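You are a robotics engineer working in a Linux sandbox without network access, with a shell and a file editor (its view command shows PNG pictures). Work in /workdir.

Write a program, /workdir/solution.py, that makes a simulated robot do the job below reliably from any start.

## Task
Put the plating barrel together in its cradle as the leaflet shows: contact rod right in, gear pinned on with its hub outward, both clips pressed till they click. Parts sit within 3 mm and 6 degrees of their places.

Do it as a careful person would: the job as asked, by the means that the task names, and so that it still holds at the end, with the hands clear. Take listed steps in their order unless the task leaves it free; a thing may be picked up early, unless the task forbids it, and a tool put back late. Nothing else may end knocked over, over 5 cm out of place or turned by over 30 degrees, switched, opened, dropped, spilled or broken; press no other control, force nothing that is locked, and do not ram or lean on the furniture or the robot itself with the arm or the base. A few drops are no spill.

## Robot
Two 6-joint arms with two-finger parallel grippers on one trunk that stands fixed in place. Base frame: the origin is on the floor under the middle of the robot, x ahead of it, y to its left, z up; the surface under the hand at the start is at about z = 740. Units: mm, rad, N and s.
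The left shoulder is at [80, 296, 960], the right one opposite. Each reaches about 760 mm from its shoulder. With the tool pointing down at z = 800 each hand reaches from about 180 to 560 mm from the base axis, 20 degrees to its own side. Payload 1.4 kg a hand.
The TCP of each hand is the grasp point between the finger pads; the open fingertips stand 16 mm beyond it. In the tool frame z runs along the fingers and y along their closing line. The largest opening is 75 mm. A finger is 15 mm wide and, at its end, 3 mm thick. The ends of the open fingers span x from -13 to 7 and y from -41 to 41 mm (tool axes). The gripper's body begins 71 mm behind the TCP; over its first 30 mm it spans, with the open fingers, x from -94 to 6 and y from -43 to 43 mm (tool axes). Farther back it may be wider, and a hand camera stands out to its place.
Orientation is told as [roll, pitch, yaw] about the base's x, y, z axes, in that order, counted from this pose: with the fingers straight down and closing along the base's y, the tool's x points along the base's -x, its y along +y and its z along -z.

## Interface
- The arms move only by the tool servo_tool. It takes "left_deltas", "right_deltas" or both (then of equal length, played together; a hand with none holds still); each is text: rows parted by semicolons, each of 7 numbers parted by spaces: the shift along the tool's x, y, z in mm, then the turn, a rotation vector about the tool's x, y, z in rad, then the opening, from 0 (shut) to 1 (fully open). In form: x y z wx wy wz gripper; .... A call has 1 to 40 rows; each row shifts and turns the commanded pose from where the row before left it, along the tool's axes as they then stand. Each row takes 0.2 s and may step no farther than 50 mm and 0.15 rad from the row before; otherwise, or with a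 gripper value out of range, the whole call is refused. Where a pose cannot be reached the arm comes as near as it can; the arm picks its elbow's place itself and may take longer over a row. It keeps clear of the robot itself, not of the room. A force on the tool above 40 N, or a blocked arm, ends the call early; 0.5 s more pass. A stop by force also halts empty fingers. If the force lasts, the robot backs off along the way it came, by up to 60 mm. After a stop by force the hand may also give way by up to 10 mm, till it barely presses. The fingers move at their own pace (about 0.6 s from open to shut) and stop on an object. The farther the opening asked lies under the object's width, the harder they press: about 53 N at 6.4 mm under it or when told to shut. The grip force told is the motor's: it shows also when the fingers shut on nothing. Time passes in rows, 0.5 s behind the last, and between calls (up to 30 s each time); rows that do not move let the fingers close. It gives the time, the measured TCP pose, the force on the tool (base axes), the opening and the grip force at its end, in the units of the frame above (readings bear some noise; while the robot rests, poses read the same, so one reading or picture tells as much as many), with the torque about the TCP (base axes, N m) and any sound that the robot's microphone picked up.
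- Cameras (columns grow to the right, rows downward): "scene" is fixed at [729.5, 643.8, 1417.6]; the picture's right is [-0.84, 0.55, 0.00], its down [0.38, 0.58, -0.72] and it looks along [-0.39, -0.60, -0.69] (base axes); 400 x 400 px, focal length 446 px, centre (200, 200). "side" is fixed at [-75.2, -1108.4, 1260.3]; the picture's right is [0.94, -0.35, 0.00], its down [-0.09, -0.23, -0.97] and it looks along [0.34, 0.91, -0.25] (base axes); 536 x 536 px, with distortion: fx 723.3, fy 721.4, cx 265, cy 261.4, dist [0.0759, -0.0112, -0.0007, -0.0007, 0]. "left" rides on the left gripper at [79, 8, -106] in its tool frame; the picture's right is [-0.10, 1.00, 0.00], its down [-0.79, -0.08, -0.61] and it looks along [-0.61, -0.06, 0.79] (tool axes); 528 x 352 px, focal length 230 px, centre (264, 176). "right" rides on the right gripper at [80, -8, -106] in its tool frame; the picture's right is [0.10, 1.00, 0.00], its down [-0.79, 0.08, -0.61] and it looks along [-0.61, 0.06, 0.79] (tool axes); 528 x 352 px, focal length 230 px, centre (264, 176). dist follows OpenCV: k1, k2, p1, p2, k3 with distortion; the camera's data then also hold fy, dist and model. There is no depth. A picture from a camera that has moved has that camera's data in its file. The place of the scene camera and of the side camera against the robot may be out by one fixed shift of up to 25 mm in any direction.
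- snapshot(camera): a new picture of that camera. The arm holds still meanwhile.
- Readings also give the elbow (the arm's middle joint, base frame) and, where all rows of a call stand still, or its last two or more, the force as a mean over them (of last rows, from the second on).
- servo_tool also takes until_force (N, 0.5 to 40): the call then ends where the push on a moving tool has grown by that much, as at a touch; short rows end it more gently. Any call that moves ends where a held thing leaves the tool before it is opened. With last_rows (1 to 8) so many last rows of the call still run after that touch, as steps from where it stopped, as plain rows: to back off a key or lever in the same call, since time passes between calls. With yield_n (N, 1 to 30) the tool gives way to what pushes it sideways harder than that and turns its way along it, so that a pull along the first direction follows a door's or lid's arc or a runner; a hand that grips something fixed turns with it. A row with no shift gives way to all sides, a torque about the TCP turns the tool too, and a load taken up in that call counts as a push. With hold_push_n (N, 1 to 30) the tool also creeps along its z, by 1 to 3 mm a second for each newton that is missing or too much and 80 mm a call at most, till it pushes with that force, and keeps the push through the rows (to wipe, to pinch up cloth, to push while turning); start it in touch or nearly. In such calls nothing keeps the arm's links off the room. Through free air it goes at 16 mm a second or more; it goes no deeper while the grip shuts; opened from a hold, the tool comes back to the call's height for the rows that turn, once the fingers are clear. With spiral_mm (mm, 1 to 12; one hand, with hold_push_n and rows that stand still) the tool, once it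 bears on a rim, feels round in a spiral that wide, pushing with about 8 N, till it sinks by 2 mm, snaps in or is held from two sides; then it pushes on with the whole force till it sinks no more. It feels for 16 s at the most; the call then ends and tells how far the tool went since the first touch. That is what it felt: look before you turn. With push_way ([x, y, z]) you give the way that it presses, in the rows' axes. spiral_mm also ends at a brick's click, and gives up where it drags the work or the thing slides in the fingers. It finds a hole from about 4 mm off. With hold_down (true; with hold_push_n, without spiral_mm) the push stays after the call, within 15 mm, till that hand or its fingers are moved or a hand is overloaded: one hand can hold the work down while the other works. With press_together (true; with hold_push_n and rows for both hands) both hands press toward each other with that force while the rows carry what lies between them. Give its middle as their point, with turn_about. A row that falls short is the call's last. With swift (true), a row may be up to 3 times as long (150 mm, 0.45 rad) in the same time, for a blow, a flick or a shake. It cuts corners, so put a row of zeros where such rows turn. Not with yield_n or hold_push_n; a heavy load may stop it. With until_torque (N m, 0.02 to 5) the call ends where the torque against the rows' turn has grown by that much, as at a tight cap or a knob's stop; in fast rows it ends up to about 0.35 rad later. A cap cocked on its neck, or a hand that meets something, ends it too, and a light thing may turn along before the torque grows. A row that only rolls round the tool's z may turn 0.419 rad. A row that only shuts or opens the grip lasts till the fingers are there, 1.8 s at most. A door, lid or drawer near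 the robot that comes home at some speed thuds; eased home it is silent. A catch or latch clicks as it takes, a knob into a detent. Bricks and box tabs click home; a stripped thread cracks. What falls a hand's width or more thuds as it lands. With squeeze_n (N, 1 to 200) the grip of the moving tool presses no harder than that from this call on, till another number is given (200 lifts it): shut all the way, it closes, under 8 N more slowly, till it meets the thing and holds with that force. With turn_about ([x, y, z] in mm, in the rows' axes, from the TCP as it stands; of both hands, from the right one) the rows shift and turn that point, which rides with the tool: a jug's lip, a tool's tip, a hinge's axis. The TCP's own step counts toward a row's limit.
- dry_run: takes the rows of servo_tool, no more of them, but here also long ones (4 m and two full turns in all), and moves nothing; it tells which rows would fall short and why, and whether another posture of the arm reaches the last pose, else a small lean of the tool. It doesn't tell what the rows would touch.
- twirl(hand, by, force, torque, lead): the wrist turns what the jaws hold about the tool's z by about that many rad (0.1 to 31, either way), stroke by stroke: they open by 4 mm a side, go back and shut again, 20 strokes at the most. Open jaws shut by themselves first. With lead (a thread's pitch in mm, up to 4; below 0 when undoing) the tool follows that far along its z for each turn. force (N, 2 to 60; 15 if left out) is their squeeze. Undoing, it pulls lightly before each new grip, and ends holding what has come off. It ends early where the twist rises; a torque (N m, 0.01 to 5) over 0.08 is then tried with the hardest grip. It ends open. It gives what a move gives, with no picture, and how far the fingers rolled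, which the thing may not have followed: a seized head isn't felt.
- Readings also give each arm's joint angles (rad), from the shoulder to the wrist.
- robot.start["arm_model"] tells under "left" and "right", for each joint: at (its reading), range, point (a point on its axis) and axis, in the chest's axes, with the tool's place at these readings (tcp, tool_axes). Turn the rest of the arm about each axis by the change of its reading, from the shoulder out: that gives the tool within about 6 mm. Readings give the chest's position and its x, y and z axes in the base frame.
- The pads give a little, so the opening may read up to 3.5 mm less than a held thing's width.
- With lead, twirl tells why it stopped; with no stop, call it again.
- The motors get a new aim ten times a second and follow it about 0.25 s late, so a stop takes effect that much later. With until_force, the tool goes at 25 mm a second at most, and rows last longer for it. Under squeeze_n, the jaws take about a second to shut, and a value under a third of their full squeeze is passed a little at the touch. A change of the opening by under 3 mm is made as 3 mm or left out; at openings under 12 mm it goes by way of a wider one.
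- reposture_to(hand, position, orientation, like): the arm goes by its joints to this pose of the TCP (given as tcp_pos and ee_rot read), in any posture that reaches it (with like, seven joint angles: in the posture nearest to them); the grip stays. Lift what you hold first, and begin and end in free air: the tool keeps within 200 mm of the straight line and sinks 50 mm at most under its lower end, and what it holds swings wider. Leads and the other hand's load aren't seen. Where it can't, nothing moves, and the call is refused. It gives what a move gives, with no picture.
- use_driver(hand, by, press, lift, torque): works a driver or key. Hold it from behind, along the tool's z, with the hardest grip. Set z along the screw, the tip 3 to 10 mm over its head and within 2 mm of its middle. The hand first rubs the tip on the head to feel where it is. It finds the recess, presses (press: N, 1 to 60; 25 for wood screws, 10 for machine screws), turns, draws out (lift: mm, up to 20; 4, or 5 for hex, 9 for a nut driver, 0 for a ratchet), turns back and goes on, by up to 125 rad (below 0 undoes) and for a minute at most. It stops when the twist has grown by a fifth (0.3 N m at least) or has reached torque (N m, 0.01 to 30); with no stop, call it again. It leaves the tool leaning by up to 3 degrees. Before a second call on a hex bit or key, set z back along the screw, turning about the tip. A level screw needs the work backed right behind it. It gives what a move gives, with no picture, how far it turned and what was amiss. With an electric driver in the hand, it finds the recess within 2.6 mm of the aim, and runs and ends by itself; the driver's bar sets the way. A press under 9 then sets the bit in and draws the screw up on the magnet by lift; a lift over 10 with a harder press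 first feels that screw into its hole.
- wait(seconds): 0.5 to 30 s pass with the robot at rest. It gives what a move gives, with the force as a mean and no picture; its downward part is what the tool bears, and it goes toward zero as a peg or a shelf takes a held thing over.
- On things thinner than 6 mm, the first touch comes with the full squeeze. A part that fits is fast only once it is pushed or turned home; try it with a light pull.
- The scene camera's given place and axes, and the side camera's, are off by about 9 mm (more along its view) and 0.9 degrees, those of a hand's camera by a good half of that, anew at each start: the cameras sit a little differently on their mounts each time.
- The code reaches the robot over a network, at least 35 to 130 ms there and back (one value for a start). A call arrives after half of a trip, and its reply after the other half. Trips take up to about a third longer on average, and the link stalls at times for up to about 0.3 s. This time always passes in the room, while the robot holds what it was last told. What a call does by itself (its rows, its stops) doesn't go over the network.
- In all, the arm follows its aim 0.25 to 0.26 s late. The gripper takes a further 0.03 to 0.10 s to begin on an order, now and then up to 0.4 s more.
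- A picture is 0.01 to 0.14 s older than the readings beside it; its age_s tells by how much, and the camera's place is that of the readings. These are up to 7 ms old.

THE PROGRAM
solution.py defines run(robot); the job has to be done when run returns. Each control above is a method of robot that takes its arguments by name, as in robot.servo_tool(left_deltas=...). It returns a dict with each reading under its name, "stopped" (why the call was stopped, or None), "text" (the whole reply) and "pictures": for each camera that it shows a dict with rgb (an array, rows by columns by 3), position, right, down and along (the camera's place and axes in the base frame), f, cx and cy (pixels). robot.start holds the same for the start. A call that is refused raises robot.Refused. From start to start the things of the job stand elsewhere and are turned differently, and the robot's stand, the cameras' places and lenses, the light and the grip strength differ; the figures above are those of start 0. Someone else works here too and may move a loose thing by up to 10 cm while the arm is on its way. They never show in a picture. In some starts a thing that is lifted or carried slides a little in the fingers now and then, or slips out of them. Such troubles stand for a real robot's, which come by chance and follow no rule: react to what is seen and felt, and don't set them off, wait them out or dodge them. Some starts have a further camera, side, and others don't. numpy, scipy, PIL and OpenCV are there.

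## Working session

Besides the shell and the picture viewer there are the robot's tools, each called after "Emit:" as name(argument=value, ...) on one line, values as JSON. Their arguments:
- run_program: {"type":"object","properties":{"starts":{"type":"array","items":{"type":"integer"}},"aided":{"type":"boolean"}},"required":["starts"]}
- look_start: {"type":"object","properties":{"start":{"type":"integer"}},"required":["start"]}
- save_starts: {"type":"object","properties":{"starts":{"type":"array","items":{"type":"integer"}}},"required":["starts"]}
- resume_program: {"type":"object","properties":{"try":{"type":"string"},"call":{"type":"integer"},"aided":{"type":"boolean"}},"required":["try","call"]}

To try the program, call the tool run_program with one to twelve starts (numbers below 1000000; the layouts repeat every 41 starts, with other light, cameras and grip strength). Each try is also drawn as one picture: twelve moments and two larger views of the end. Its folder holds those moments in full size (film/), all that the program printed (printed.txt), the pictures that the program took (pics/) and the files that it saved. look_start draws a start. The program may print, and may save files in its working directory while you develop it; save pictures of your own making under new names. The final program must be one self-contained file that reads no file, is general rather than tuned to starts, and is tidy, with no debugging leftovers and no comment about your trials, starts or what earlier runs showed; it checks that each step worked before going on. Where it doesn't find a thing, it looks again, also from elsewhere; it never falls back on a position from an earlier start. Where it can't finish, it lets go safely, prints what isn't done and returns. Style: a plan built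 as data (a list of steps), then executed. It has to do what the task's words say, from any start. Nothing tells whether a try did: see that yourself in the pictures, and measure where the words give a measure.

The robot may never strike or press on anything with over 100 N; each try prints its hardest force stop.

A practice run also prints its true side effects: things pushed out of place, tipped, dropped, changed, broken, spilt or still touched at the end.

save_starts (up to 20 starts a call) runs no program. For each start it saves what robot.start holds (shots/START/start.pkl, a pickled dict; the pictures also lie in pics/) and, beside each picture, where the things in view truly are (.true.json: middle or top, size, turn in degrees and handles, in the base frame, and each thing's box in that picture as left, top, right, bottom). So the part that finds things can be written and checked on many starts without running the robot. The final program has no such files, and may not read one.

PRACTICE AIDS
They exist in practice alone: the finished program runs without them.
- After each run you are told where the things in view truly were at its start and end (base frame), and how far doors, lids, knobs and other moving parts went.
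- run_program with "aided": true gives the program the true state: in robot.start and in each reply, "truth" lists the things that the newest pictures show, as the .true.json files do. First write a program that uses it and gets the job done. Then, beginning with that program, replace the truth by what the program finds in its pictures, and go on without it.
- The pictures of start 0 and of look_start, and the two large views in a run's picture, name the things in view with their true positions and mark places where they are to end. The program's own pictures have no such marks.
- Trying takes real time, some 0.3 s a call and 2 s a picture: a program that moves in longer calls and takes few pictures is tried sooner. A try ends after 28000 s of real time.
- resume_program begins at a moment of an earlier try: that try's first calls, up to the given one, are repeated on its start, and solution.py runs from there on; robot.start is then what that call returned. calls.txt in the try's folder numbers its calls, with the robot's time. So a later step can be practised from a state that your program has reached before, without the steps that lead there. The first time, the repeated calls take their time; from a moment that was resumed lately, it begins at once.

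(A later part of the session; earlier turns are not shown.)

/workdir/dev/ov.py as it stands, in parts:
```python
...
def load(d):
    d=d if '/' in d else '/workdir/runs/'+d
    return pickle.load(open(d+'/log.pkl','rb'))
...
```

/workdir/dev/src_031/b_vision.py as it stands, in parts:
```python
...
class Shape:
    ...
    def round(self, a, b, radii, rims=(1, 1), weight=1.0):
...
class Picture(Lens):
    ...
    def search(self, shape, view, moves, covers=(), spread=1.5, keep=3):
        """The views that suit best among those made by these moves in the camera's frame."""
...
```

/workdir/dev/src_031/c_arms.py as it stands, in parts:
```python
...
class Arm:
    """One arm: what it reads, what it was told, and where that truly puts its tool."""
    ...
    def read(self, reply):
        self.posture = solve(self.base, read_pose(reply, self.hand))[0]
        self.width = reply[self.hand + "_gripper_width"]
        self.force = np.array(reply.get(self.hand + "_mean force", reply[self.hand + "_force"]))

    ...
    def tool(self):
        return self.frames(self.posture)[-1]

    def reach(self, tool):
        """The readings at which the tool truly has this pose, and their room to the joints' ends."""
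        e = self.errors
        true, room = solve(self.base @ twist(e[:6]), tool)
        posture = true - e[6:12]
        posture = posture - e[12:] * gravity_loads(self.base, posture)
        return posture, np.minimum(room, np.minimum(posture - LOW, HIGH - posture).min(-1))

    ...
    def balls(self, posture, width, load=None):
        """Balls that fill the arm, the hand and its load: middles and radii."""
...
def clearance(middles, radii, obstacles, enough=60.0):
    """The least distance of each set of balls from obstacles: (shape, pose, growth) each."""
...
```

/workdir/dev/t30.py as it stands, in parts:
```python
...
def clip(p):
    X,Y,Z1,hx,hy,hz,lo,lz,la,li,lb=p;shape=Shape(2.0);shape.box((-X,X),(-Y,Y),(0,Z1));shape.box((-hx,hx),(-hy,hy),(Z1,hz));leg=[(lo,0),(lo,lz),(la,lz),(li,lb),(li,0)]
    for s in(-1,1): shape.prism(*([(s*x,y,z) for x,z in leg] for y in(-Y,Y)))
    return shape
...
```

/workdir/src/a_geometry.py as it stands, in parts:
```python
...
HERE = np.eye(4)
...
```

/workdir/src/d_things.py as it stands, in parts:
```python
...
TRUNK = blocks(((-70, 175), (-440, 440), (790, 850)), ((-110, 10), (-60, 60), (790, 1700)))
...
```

```bash
cd /workdir; python - <<'E'
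import pickle,numpy as np
L=pickle.load(open('/workdir/runs/035_start1291/log.pkl','rb'));last=None
for i,r in enumerate(L['log'][:350]):
    c=sorted((tuple(t['centre']),t['yaw'],t.get('tilt')) for t in r[2].get('truth') or [] if 'clip' in t['name'])
    if c and c!=last and len(c)==2: print(i,r[2].get('t'),c,r[2].get('left_tcp_pos'),r[2].get('right_tcp_pos'));last=c
E
python dev/ov.py 035_start1291 261 287 289 312 315 329 c3; cat src/i_handle.py
```

```text
0 4.9 [((488.0, -214.0, 755.0), -178.0, 0), ((569.0, -113.0, 755.0), -94.0, 0)] [298.4, 151.5, 1020.6] [377.9, -453.8, 1280.1]
217 508.8 [((488.0, -214.0, 755.0), -178.0, 0), ((564.0, -113.0, 755.0), -93.0, 0)] [378.0, 451.5, 1288.1] [588.1, -73.0, 754.4]
219 515.7 [((488.0, -214.0, 755.0), -178.0, 0), ((567.0, -123.0, 755.0), -95.0, 0)] [378.0, 451.5, 1288.1] [583.0, -113.7, 842.9]
229 555.2 [((488.0, -214.0, 755.0), -178.0, 0), ((566.0, -123.0, 755.0), -95.0, 0)] [377.8, 451.4, 1288.0] [582.6, -63.8, 754.3]
231 564.5 [((488.0, -214.0, 755.0), -178.0, 0), ((571.0, -132.0, 755.0), -97.0, 0)] [377.8, 451.4, 1287.9] [616.7, -122.2, 849.4]
243 611.1 [((488.0, -214.0, 755.0), -178.0, 0), ((568.0, -137.0, 755.0), -96.0, 0)] [377.7, 451.4, 1287.6] [599.4, -117.6, 840.5]
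256 662.9 [((488.0, -214.0, 755.0), -178.0, 0), ((586.0, -211.0, 747.0), 114.0, 90)] [377.7, 451.6, 1287.3] [628.9, -97.4, 853.0]
307 750.6 [((488.0, -214.0, 755.0), -178.0, 0), ((587.0, -210.0, 747.0), 85.0, 90)] [377.5, 451.7, 1287.0] [574.6, -258.5, 763.5]
308 751.6 [((488.0, -214.0, 755.0), -178.0, 0), ((587.0, -209.0, 747.0), 85.0, 90)] [377.5, 451.7, 1287.0] [574.9, -257.5, 764.2]
309 752.7 [((488.0, -214.0, 755.0), -178.0, 0), ((587.0, -209.0, 747.0), 84.0, 90)] [377.5, 451.7, 1287.0] [574.7, -258.0, 763.7]
323 781.8 [((488.0, -214.0, 755.0), -178.0, 0), ((587.0, -209.0, 747.0), 85.0, 90)] [377.5, 451.7, 1287.0] [577.0, -246.7, 753.6]
324 783.8 [((488.0, -214.0, 755.0), -178.0, 0), ((587.0, -209.0, 747.0), 89.0, 90)] [377.5, 451.7, 1287.0] [577.1, -246.7, 789.4]


# ---------------------------------------------------------------- taking parts up and setting them down

class Handler(Planner):
    PADS = np.array([0.0, 0.0, 10.0])

    def back_out(self, arm):
        """Leave a tight place by the straight way that was noted on going in."""
        way_out, arm.way_out = arm.way_out, None
        if way_out is not None:
            way = between(arm.frames(arm.aimed)[-1], way_out, 12)
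            for tool in way[arm.reach(way)[1] > 0.02][-1:]:
                self.glide(arm, tool)

    def relax(self, arm):
        """Stop pressing on anything; most of the allowance for lag stays, lest the hand drag the work away."""
        arm.trim = 0.7 * arm.trim
        self.follow(arm, np.array([arm.posture]), rest=1)

    def lower(self, arm, tool, heights=(20, 13, 7, 3, 0), up=EZ):
        """Come down to a pose by way of these heights; gives how far above it the hand was held up."""
        self.aim(arm, shift(heights[0] * up) @ tool, self.PADS, 2)
        for height in (*heights[1:], -3, -6):
            goal = shift(height * up) @ tool
            self.glide(arm, goal, rest=0)
            lag = -self.miss(arm, goal, self.PADS) @ up
            if min(lag, 4) + 0.5 * arm.force[2] > 5.3 or lag > 9 or height <= 0 and height + lag < 3.5:
                break
            self.correct(arm, goal, self.PADS, self.miss(arm, goal, self.PADS, up))
        return height + lag

    def rake(self, thing):
        """Draw a part that no hand can take well toward the open table with the shut fingertips."""
        merit, arm, (above, _, start, _, end, away) = max((self.stroke(arm, thing) for arm in self.arms.values()),
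                                                          key=lambda stroke: stroke[0])
        thing.rakings += 1
        if merit == -np.inf:
            raise Trouble(f"no hand can reach the {thing.kind.name}")
        self.take(arm)
        arm.opening = 0
        self.travel(arm, arm.reach(above)[0])
        arm.way_out = above
        self.lower(arm, start, (26, 18, 11, 5, 0), -start[:3, 2])
        arm.way_out, thing.pose, thing.shunned = away, shift(0.5 * (end - start)[:3, 3] * [1, 1, 0]) @ thing.pose, 0.0
        self.glide(arm, end, 3)
        self.back_out(arm)

    def approach(self, arm, thing, tool, width):
        """Bring the open hand over a tool pose at a part, and measure the part's pose once more from there."""
        kind, above = thing.kind, arm.reach(shift(0, 0, LIFT) @ tool)[0]
        self.take(arm)
        arm.opening = next((wide for wide in (75, 60, 45) if wide > width + self.SPARE
                            and self.room(arm, above[None], wide, but=[thing])[0] > 6), width + self.SPARE)
        self.travel(arm, above)
        sight = self.snap(arm)
        covers = sight.covers(self.in_the_way([thing]))
        for reach, least in ((6, 0.2), (13, FAIR)):
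            mark, pose = sight.find_again(thing, covers, reach)
            pose = sight.tell_apart(kind, pose, covers)
            far, turn = gap(pose, thing.pose)
            if mark > least and far < reach + 2 and turn < 0.3:
                thing.pose = pose
                return
        thing.trust *= 0.5
        self.scan(sight, [kind])
        raise Trouble(f"the {kind.name} is not where it was")

    def seize(self, thing, choice, pose):
        """Shut the fingers on a part, and tell by their width whether they have it."""
        arm, kind = choice.arm, thing.kind
        grip, width = kind.grips[choice.grip], kind.widths[choice.grip]
        x, _, z = self.miss(arm, pose @ grip, self.PADS) @ (pose @ grip)[:3, :3]
        self.grip(arm, 0, squeeze_n=kind.squeezes[choice.grip])
        thing.moved = True
        only_carried = np.isinf(kind.shorts[choice.grip])
        if not (max(width - 4.5, 1.5) < arm.width < width + 2.5 or only_carried and arm.width > 1.2):
            self.grip(arm, max(width + self.SPARE, arm.width + 6))
            raise Trouble(f"the fingers missed the {kind.name}")
        arm.thing, arm.held, arm.gripped = thing, shift(x, 0, z) @ inv(grip), arm.width
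        thing.state, self.clicked = "held", False

    def take_up(self, thing, choice):
        arm, kind = choice.arm, thing.kind
        grip, width = kind.grips[choice.grip], kind.widths[choice.grip]
        self.approach(arm, thing, thing.pose @ grip, width)
        sink = 3 if thing.height < 6 else 0.8
        tool = shift(0, 0, -sink) @ thing.pose @ grip
        arm.opening, arm.way_out = width + self.SPARE, shift(0, 0, thing.lift) @ tool
        far, turn = gap(kind.grips[:, None], kind.turns @ grip)
        thing.shunned = thing.shunned + (0.4 / (1 + (far / 4) ** 2 + (turn / 0.3) ** 2)).max(1)
        if self.lower(arm, tool) > sink + 3.7:
            raise Trouble(f"the fingers met something above the {kind.name}")
        self.seize(thing, choice, thing.pose)
        self.back_out(arm)
        thing.lift = LIFT

    def pass_on(self, thing, choice):
        """Hold the part out, and let the other hand take it."""
        giver, taker, kind = choice.arm, choice.then.arm, thing.kind
        grip, width = kind.grips[choice.then.grip], kind.widths[choice.then.grip]
        self.travel(giver, giver.reach(choice.goal @ inv(giver.held))[0])
        pose = giver.tool() @ giver.held
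        taker.opening, taker.way_out = min(75, width + 2 * self.SPARE), None
        self.travel(taker, taker.reach(pose @ grip @ shift(0, 0, -self.ASUNDER))[0])
        taker.way_out = taker.tool()
        for back, reach in ((45, 14), (24, 5)):
            self.aim(taker, pose @ grip @ shift(0, 0, -back), self.PADS, 1)
            sight = self.snap(taker)
            covers = sight.covers([(gripper_shape(giver.side, giver.width), pose @ inv(giver.held))], 2.0)
            fit = sight.fit(kind.shape, pose, covers, sure(*[reach / 2] * 3, *[reach / 100] * 3), reach,
                            rate=lambda each: sight.rate(kind, each, covers))
            if sight.rate(kind, fit, covers) < 0.2:
                raise Trouble(f"the {kind.name} is not seen in the {giver.hand} hand")
            pose = sight.camera @ fit.pose
        taker.opening = width + self.SPARE
        self.aim(taker, pose @ grip @ shift(0, 0, -18), self.PADS, 2)
        self.aim(taker, pose @ grip, self.PADS, 1)
        self.seize(thing, choice.then, pose)
        taker.way_out, giver.way_out, giver.thing = None, giver.tool() @ shift(0, 0, -self.ASUNDER), None
        self.grip(giver, giver.width + self.SPARE)
        self.back_out(giver)
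        self.park(giver)

    def hold(self, arm, along, turn):
        """What is known of a part that may have slid and turned so far along the pads, in its own frame."""
        return turned(sure(along, 0.5, along, 0.012, turn, 0.012), shift(-self.PADS) @ arm.held)

    def fit_held(self, sight, arm, view, covers, prior, unsure=EXACT):
        """Fit a held part where it is thought to be, and where it may have slid. Gives mark, fit and the prior used.

        unsure is what is known of the hand's own pose in this picture.
        """
        kind, tool = arm.thing.kind, view @ inv(arm.held)
        x, z, turn = combos(np.arange(-9, 9.1, 1.5), np.arange(-6, 12.1, 1.5), np.arange(-0.4, 0.41, 0.025))
        slides = tool @ shift(x, 0, z) @ about(self.PADS, spin(1, turn)) @ inv(tool)
        tries = [(view, prior)] + [(guess, chained(prior, self.hold(arm, 4, 0.15)))
                                   for guess in sight.picture.search(kind.shape, view, slides, covers)]
        fits = [Fit(kind.shape, sight.picture, covers, guess, view, chained(known, unsure), BLURS)
                for guess, known in tries]
        marks = np.array([sight.rate(kind, fit, covers) for fit in fits])
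        best = np.argmax(np.r_[1.3 * marks[0] + 0.03, marks[1:]])
        return marks[best], fits[best], tries[best][1]

    def see_held(self, sight):
        """Bring the part's pose in the hand up to date; false if it is not seen, or not where it was."""
        arm, before = sight.arm, sight.arm.held
        mark, fit, _ = self.fit_held(sight, arm, inv(arm.mount) @ arm.held, sight.covers(self.in_the_way(), 0.0),
                                     self.hold(arm, 1.1, 0.015))
        if mark > 0.2:
            arm.held = arm.mount @ fit.pose
        return mark > 0.2 and np.linalg.norm(put(arm.held, arm.thing.kind.tip) - put(before, arm.thing.kind.tip)) < 2.8

    def let_go(self, arm, state, trust):
        """Open the fingers as far as there is room, and back out; the part stays where it is."""
        thing = arm.thing
        opening = next((arm.width + spare for spare in (20, 15, 11)
                        if self.room(arm, arm.posture[None], arm.width + spare + 3, but=[thing, "table"])[0] > 0),
                       arm.width + 7)
        poses = arm.tool() @ arm.held @ thing.kind.turns
        resting = (poses[:, 2, :3] @ np.array(thing.kind.rests)[:, 2, :3].T).max(1)
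        thing.pose, thing.state, thing.trust, arm.thing = poses[resting.argmax()], state, trust, None
        self.grip(arm, opening)
        self.back_out(arm)

    def set_down(self, arm, pose):
        self.travel(arm, arm.reach(shift(0, 0, LIFT) @ pose @ inv(arm.held))[0])
        if arm.thing.kind.plain:
            self.see_held(self.snap(arm))
        tool = shift(0, 0, -1) @ pose @ inv(arm.held)
        arm.way_out = shift(0, 0, LIFT) @ tool
        for aside in (0, 2.2, -2.2):
            if self.lower(arm, tool @ shift(0, aside, 0), (37, 31, 25, 19, 13, 7, 3, 0)) < 12:
                break
        self.relax(arm)
        self.let_go(arm, "loose", 0.4)

    def put_away(self, arm):
        """Set the held part down where it came from, or else on a free place that suits the hold, if need be tilted."""
        thing, kind = arm.thing, arm.thing.kind
        origins = self.fixtures.get(kind.name + " holder", (None, thing.pose))[1] @ kind.turns
        poses = np.concatenate([self.free_places(thing, rest, 400) for rest in kind.rests])
        poses = poses @ kind.turns[self.random.integers(len(kind.turns), size=len(poses))]
        tilts = self.random.choice((0, 0, 0, -0.3, 0.3, -0.6, 0.6), len(poses))
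        poses = poses @ inv(arm.held) @ spin(1, tilts) @ arm.held
        poses[:, 2, 3] += TABLE - put(poses, np.vstack(kind.shape.hulls))[..., 2].min(1)
        thing.detours += 1
        homely = -1 if origins[0, 2, 3] > TABLE + 50 else 4 if kind is BAFFLE else 1.5 - 0.6 * thing.detours
        poses, gains = np.concatenate([origins, poses]), np.r_[np.full(len(origins), homely), -4 * np.abs(tilts)]
        merits = self.on_the_table(arm, thing, poses @ inv(arm.held), np.full(len(poses), arm.gripped)) + gains
        if merits.max() == -np.inf:
            raise Trouble(f"there is no place to set the {kind.name} down")
        self.set_down(arm, poses[merits.argmax()])

    def recover(self):
        """After trouble: note what was lost, and bring the hands into free air.

        What was lost over the drum may have dropped into its place, and counts as placed till it has been looked at.
        """
        reply = self.robot.wait(seconds=0.8)
        for arm in self.arms.values():
            arm.read(reply)
            if arm.emptied:
                thing, arm.thing = arm.thing, None
                fallen = put(arm.tool() @ arm.held, thing.kind.middle)
                thing.pose, thing.trust, thing.upset = shift(*fallen[:2], TABLE) @ thing.kind.rests[-1], 0.0, True
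                thing.state = "placed" if (np.abs(put(inv(self.drum), fallen)[:2]) < (40, 160)).all() else "loose"
        for arm in sorted(self.arms.values(), key=lambda arm: bool(arm.thing)):
            try:
                if arm.thing and self.clicked:
                    self.let_go(arm, "placed", 1.0)
                self.back_out(arm)
                if self.other(arm).thing:
                    self.park(arm)
            except Trouble as trouble:
                print(trouble)
```

View /workdir/v/m.png

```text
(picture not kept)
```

```bash
cd /workdir; sed -n '54,$p' src/h_plan.py
```

```text
    def choose(self, thing, step):
        """The best way to put the thing in; else to set it down where there will be one. True for the former."""
        kind, tools = thing.kind, thing.pose @ thing.kind.grips
        options = [(arm, self.on_the_table(arm, thing, tools, kind.widths) - kind.costs - thing.shunned,
                    *self.at_the_seat(arm, thing, step)) for arm in self.arms.values()]
        choices = []
        for arm, taking, placing, seats in options:
            merits = taking + placing + self.random.normal(0, 0.02, len(taking))
            k = merits.argmax()
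            choices.append(Choice(merits[k], arm, k, seats[k]))
        direct = max(choices, key=lambda choice: choice.merit)
        if direct.merit > 0.3:
            return direct, True
        if thing.overturned:
            direct = max(direct, self.exchange(thing, *options), self.exchange(thing, *options[::-1]),
                         key=lambda choice: choice.merit)
        detour = self.detour(thing, options)
        if detour.merit > direct.merit + 0.8 + 0.4 * max(0, thing.detours - 1):
            return detour, False
        return direct, True

    def few(self, merits, count):
        """The numbers of some good grips that are not all alike."""
        merits = merits + self.random.normal(0, 0.25, len(merits))
        best = np.argsort(-merits)[:count]
        return best[merits[best] > -np.inf]

    def exchange(self, thing, giving, receiving, count=20000):
        """A way to take the thing with one hand and to pass it to the other in the air, which can then put it in."""
        kind, draw = thing.kind, self.random.uniform
        (giver, taking, _, _), (taker, _, placing, seats) = giving, receiving
        placing, radii = placing - kind.costs, hand_balls(0)[:, 3]
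        pairs = np.array(combos(self.few(taking, 20), self.few(placing, 60)))
        if pairs.size:
            hands = np.array([put(grip, hand_balls(width + self.SPARE)[:, :3])
                              for grip, width in zip(kind.grips, kind.widths)])
            pairs = pairs[:, apart(hands[pairs[0]], radii, hands[pairs[1]], radii) > 6]
        if not pairs.size:
            return Choice(-np.inf, None, 0, None)
        grips = self.random.choice(pairs, count, axis=1)
        poses = frame(Rotation.from_quat(self.random.normal(size=(count, 4))).as_matrix(),
                      draw((290, -90, 920), (430, 90, 1070), (count, 3))) @ shift(-kind.middle)
        merits, bodies = np.minimum(taking[grips[0]], placing[grips[1]] + 1.5), []
        for arm, grip in zip((giver, taker), grips):
            ways = (poses @ kind.grips[grip])[:, None] @ shift(0, 0, [0, -self.ASUNDER])
            left = merits > -np.inf
            merits[left] += self.fitness(arm, ways[left], kind.widths[grip[left]] + self.SPARE, [thing], []) - 1.6
        best = np.argsort(-merits)[:200]
        for arm, grip in zip((giver, taker), grips):
            middles, radii = arm.balls(arm.reach(poses[best] @ kind.grips[grip[best]])[0], 75)
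            bodies += [middles[:, radii > 15], radii[radii > 15]]
        merits[best] += 0.1 * np.minimum(0, self.arms_apart(*bodies) - 25)
        k = best[merits[best].argmax()]
        first, second = grips[:, k]
        return Choice(merits[k], giver, first, poses[k], Choice(merits[k], taker, second, seats[second]))

    def free_places(self, thing, rest, count):
        """Poses on the table, in front of the drum or beside it, well away from other things."""
        x, y, yaw = (self.random.uniform(*span, 3000) for span in ((-140, 100), (-300, 280), (-np.pi, np.pi)))
        poses = self.drum @ shift(x, y, -68) @ spin(2, yaw) @ shift(-put(rest, thing.kind.middle) * [1, 1, 0]) @ rest
        inside = put(inv(self.drum) @ poses, thing.kind.balls[:, :3])
        free = clearance_at(poses, thing.kind.balls, self.obstacles([thing])) > 18
        return poses[free & (inside[..., 0].min(1) > -155) & (inside[..., 1].max(1) < 295)][:count]

    def detour(self, thing, options):
        """A way to set the thing down elsewhere, so that it can be taken anew and put in."""
        kind, best = thing.kind, Choice(-np.inf, None, 0, None)

        def best_for(arm, poses, grips, merits):
            pose, grip = combos(np.arange(len(poses)), grips)
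            table = self.on_the_table(arm, thing, poses[pose] @ kind.grips[grip], kind.widths[grip]) + merits[grip]
            table = table.reshape(len(poses), -1)
            return table.max(1), grips[table.argmax(1)]

        for rest in kind.rests[bool(kind.holder):]:
            poses = self.free_places(thing, rest, 200)
            again = np.full(len(poses), -np.inf)
            too_low = np.where(lowest(rest @ kind.grips, hand_balls(30)) > 0.3, 0, np.inf)
            for arm, _, placing, _ in options:
                grips = self.few(placing - kind.costs - too_low, 24)
                if len(grips) and len(poses):
                    again = np.maximum(again, best_for(arm, poses, grips, placing - kind.costs)[0])
            poses, again = poses[again > -np.inf], again[again > -np.inf]
            for arm, taking, _, _ in options:
                grips = self.few(taking - too_low, 24)
                if len(grips) and len(poses):
                    merits, grips = best_for(arm, poses, grips, taking)
                    merits = np.minimum(merits, again) + 0.2 * again
                    k = merits.argmax()
                    if merits[k] > best.merit:
                        best = Choice(merits[k], arm, grips[k], poses[k])
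        return best

    def stroke(self, arm, thing):
        """The best way for the shut fingertips to draw a part out, rising lest it jam: merit, arm, six tool poses."""
        kind, fingers, tall = thing.kind, hand_balls(0)[len(PALM):], min(thing.height, 13)
        anchor = put(thing.pose, kind.anchor)
        homeward = unit((put(self.drum, (-60, 230 * np.sign(anchor[1] - self.drum[1, 3]), 0)) - anchor) * [1, 1, 0])

        def rate(figures):
            astray, back, height, azimuth, lean, roll = figures.T
            headings = spin(2, astray)[:, :3, :3] @ homeward
            starts = (shift(anchor - back[:, None] * headings) @ spin(2, azimuth) @ spin(1, -lean) @ spin(2, roll)
                      @ DOWN @ shift(0, 0, -16))
            starts[:, 2, 3] += TABLE + height - lowest(starts, fingers * [1, 1, 1, 0])
            run = (back[:, None] + 30) * headings + (tall - 2) * EZ
            ways = (shift(run[:, None] * np.c_[[0, 0, 0, 0.5, 1, 1]]) @ starts[:, None]
                    @ shift(0, 0, [-50, -22, 0, 0, 0, -40]))
            merits = (np.cos(astray) - back / 80 - height / 15
                      + clearance_at(shift(30 * headings) @ thing.pose, kind.balls, self.obstacles([thing]), 12.0) / 15)
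            beside = clearance_at(ways[:, 1:3].reshape(-1, 4, 4), fingers, [(kind.shape, thing.pose, 0)], 5.0)
            free = beside.reshape(-1, 2).min(1) > 2
            merits[free] += self.fitness(arm, shift(0, 0, 2) @ ways[free], np.zeros(free.sum()), [thing], ["table"])
            return np.where(free, merits, -np.inf), ways

        low = np.array([-1.7, 10, 0.3 * tall - 2, -1.6, 0.2, -2.1])
        high = np.array([1.7, 12 + 0.6 * kind.size, 0.6 * tall - 2, 1.6, 1.15, 2.1])
        figures = self.random.uniform(low, high, (12000, 6))
        for spread in (0.08, 0.04, 0.02):
            best = figures[np.argsort(-rate(figures)[0])[:20]]
            varied = best + self.random.normal(0, spread, (60, 20, 6)) * (high - low)
            figures = np.vstack([best, *varied]).clip(low, high)
        merits, ways = rate(figures)
        return merits.max(), arm, ways[merits.argmax()]
```

```bash
cd /workdir; python - <<'E'
import glob,re,numpy as np,collections
S=collections.defaultdict(list);A=collections.defaultdict(list)
for d in sorted(sum((glob.glob('/workdir/runs/%s_*'%r) for r in ('026','027','028','030','032','033','035')),[])):
    try: T=open(d+'/trace.txt').read().split('\n')
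    except Exception: continue
    st=None;mode=None;gripped=False
    for l in T:
        m=re.search(r'STEP (\d)',l)
        if m: st=int(m[1])
        m=re.search(r'choose (\w+) (\w+) merit \S+ width (\d+) lean (\S+)',l)
        if m: mode=m[2];w=int(m[3]);lean=int(m[4]);gripped=False
        if 'put away' in l: mode='away';gripped=True
        if re.search(r'grip 0 ->',l): gripped=True
        m=re.search(r' lower (\S+)',l)
        if m and gripped and mode in('detour','away'): S[st,mode].append((float(m[1]),w,d[-9:]))
        m=re.search(r'measured (\w+) ERR \[(\S+) (\S+) (\S+)\]',l)
        if m and st in(2,3,5,6) and m[1]=='True' and gripped: A[min(st,5),w,round(lean/12)*12].append(np.hypot(float(m[2]),float(m[4 if st==2 else 3])));gripped=False
for k,v in sorted(S.items()): print(k,len(v),sorted(v)[-7:])
for k,v in sorted(A.items()): print(k,len(v),np.round(np.sort(v)[-5:],1))
E
```

```text
(2, 'detour') 1 [(2.7, 26, 'start1257')]
(3, 'away') 3 [(0.6, 13, '_start143'), (1.2, 13, '_start143'), (1.5, 13, '_start143')]
(3, 'detour') 49 [(1.8, 13, '0_start79'), (2.1, 19, '7_start66'), (2.2, 41, 'start1266'), (2.5, 13, '_start256'), (3.1, 13, '_start225'), (10.1, 23, '_start133'), (10.5, 13, 'start1291')]
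(4, 'away') 1 [(1.2, 12, 'start1245')]
(4, 'detour') 1 [(0.8, 32, 'start1266')]
(5, 'detour') 4 [(0.8, 16, '7_start92'), (1.3, 14, '6_start51'), (1.4, 16, '7_start50'), (2.2, 14, 'start1281')]
(6, 'detour') 22 [(1.6, 16, '_start133'), (2.2, 14, '_start266'), (2.4, 14, 'start1240'), (2.5, 14, 'start1243'), (17.7, 57, 'start1262'), (17.9, 57, 'start1262'), (18.1, 57, 'start1262')]
(2, 26, 36) 1 [0.6]
(2, 26, 48) 36 [1.9 2.2 2.4 2.5 2.8]
(3, 13, -36) 1 [0.6]
(3, 13, -24) 11 [1.6 1.7 2.3 5.1 6.9]
(3, 13, 24) 14 [1.6 1.8 1.9 2.1 2.9]
(3, 13, 36) 30 [0.9 0.9 1.  1.1 1.3]
(3, 13, 48) 6 [0.4 0.5 0.6 0.8 2.5]
(5, 14, 12) 5 [0.3 0.7 0.8 1.6 1.7]
(5, 14, 24) 28 [2.1 2.7 2.9 3.1 3.9]
(5, 14, 36) 25 [2.1 2.3 2.7 2.7 4.1]
(5, 14, 48) 9 [0.9 1.3 2.5 2.6 2.7]
(5, 14, 60) 1 [0.3]
(5, 16, -24) 1 [1.6]
(5, 16, 12) 10 [1.  1.1 1.2 1.3 2.5]
(5, 16, 24) 8 [0.9 1.3 1.5 1.5 2. ]
(5, 16, 36) 2 [1.  1.3]
(5, 16, 48) 9 [1.1 1.1 1.6 1.8 1.9]
(5, 57, 0) 1 [0.1]
(5, 57, 12) 2 [0.5 0.7]
(5, 57, 24) 1 [0.4]
```

```bash
cd /workdir; grep -c "fell short" runs/0{26,27,28,30,32,33,35}_*/trace.txt | grep -v ":0"; sed -n '/^class Arm/,/^class \|^def /p' src/c_arms.py | head -90; grep -n "PALM\|LIMBS\|CAMERA" src/c_arms.py | head; python - <<'E'
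import glob,pickle,re
exec(open('/workdir/dev/env.py').read())
for d in sorted(sum((glob.glob('/workdir/runs/%s_*'%r) for r in ('022','023','024','026','027','028','030','032','033','035')),[])):
    try: L=pickle.load(open(d+'/log.pkl','rb'))
    except Exception: continue
    for i,r in enumerate(L['log']):
        t=r[2].get('text','')
        m=re.search(r'(left|right) hand out of reach.*',t)
        if m:
            h=m[1];arm=Arm(h,L['start']);arm.read(r[2]);mid,rad=arm.balls(arm.posture[None],75,None);mid=mid[0];sh=arm.base[:3,3]
            hand=np.linalg.norm(mid-arm.tool()[:3,3],axis=1)<260
            z=np.clip(mid[:,2],850,sh[2]);dist=np.sqrt(((mid[:,:2]-sh[:2])**2).sum(1)+(mid[:,2]-z)**2)-rad
            print(d[-13:],i,m[0][50:150],'| trunk %.0f own base %.0f'%(clearance(mid[None],rad,[(TRUNK,HERE,0)])[0],dist[hand].min()),np.round(arm.posture,2))
E
```

```text
class Arm:
    """One arm: what it reads, what it was told, and where that truly puts its tool."""

    DOUBT = np.array([5, 3, 3, 0.005, 0.012, 0.003] + [0.04] * 6 + [1e-5, 0.02, 0.02, 0.005, 0.006, 1e-5])

    def __init__(self, hand, start):
        self.hand = hand
        self.side = 1 if hand == "left" else -1
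        axis = np.add(start["chest position"], start["arm_model"][hand]["point"][0])
        self.base = shift(axis[0], axis[1], start["chest position"][2])
        self.errors = np.zeros(18)
        self.mount = nominal_mount(self.side)
        self.cast = (0.03, 0.15)
        self.opening = 75.0
        self.thing = self.held = self.gripped = None
        self.way_out = None
        self.read(start)
        self.forget_command()
        self.park = np.array([0.45 * self.side, -0.35, -0.1, -0.95, 0, 0])

    def read(self, reply):
        self.posture = solve(self.base, read_pose(reply, self.hand))[0]
        self.width = reply[self.hand + "_gripper_width"]
        self.force = np.array(reply.get(self.hand + "_mean force", reply[self.hand + "_force"]))

    def forget_command(self):
        """told is the pose last commanded, aimed the posture meant by it, trim the allowance for the joints' lag."""
        self.told, self.aimed, self.trim = chain(self.base, self.posture)[-1], self.posture, np.zeros(6)

    @property
    def emptied(self):
        """Whether the part that the hand should hold is gone."""
        return bool(self.thing) and self.width < min(5, self.gripped / 2)

    @property
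    def load(self):
        """Balls that fill what the hand holds, in the tool's frame."""
        if self.thing:
            return np.c_[put(self.held, self.thing.kind.balls[:, :3]), self.thing.kind.balls[:, 3]]

    def frames(self, posture, errors=None):
        """The true frames; the errors are those of the stand, of the joints' zeros and of the joints' give."""
        e = self.errors if errors is None else errors
        return chain(self.base @ twist(e[:6]), posture + e[6:12] + e[12:] * gravity_loads(self.base, posture))

    def tool(self):
        return self.frames(self.posture)[-1]

    def reach(self, tool):
        """The readings at which the tool truly has this pose, and their room to the joints' ends."""
        e = self.errors
        true, room = solve(self.base @ twist(e[:6]), tool)
        posture = true - e[6:12]
        posture = posture - e[12:] * gravity_loads(self.base, posture)
        return posture, np.minimum(room, np.minimum(posture - LOW, HIGH - posture).min(-1))

    def pressing(self, tool, point, force):
        """The posture to command, so that the soft joints bring just this force to bear at a point of the tool."""
        posture = self.reach(tool)[0]
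        torques = [np.cross(put(tool, point) - joint[:3, 3], force) @ joint[:3, axis]
                   for joint, axis in zip(self.frames(posture), AXES)]
        return posture + torques / STIFFNESS

    def balls(self, posture, width, load=None):
        """Balls that fill the arm, the hand and its load: middles and radii."""
        frames = self.frames(posture)
        groups = [(frames[k], np.array(rows, float)) for k, rows in LIMBS.items()]
        groups.append((frames[-1], np.vstack([hand_balls(width)] + ([] if load is None else [load]))))
        return (np.concatenate([put(M, rows[:, :3]) for M, rows in groups], -2),
                np.concatenate([rows[:, 3] for _, rows in groups]))


def clearance(middles, radii, obstacles, enough=60.0):
17:PALM = np.array([(x, y, -84, 19) for x in (-80, -56, -32, -8) for y in (-29, 0, 29)]
21:LIMBS = {1: [(0, 0, z, 55) for z in (110, 160, 210, 264)],
28:    return np.vstack([PALM] + [FINGER * [1, s, 1, 1] + [0, s * width / 2, 0, 0] for s in (1, -1)])
109:        groups = [(frames[k], np.array(rows, float)) for k, rows in LIMBS.items()]
s/023_start58 399 arm can: row 11 (row 11: the arm would meet the other arm; short by 11.0 mm and 0.035 rad) | trunk 60 own base 244 [ 1.15  0.1   0.19 -0.86 -0.44 -0.02]
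s/023_start58 402 rm can: row 3 (row 3: the arm would meet the other arm; short by 18.0 mm and 0.017 rad) | trunk 60 own base 442 [-0.54  0.88 -0.85 -0.4  -0.46 -0.96]
s/023_start58 404 rm can: row 18 (row 18: the arm would meet the other arm; short by 19.0 mm and 0.052 rad) | trunk 60 own base 353 [-0.64  0.51  0.15 -0.98 -0.59 -1.06]
s/023_start58 406 rm can: row 3 (row 3: the arm would meet the other arm; short by 5.0 mm and 0.0 rad) | trunk 60 own base 352 [-0.64  0.52  0.15 -0.98 -0.58 -1.07]
s/023_start58 408 rm can: row 2 (row 2: the arm would meet the other arm; short by 5.0 mm and 0.0 rad) | trunk 60 own base 352 [-0.64  0.52  0.15 -0.99 -0.58 -1.07]
s/023_start58 410 rm can: row 2 (row 2: the arm would meet the other arm; short by 5.0 mm and 0.017 rad) | trunk 60 own base 352 [-0.64  0.52  0.15 -0.99 -0.58 -1.07]
s/023_start58 412 rm can: row 3 (row 3: the arm would meet the other arm; short by 4.0 mm and 0.0 rad) | trunk 60 own base 352 [-0.64  0.52  0.15 -0.98 -0.58 -1.07]
s/023_start58 414 rm can: row 2 (row 2: the arm would meet the other arm; short by 5.0 mm and 0.0 rad) | trunk 60 own base 352 [-0.64  0.52  0.15 -0.99 -0.58 -1.07]
035_start1298 13 rm can: row 3 (row 3: the arm would meet the robot's body; short by 4.0 mm and 0.035 rad) | trunk 29 own base 61 [-1.1  -0.3   0.92 -0.85  0.68  0.25]
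```

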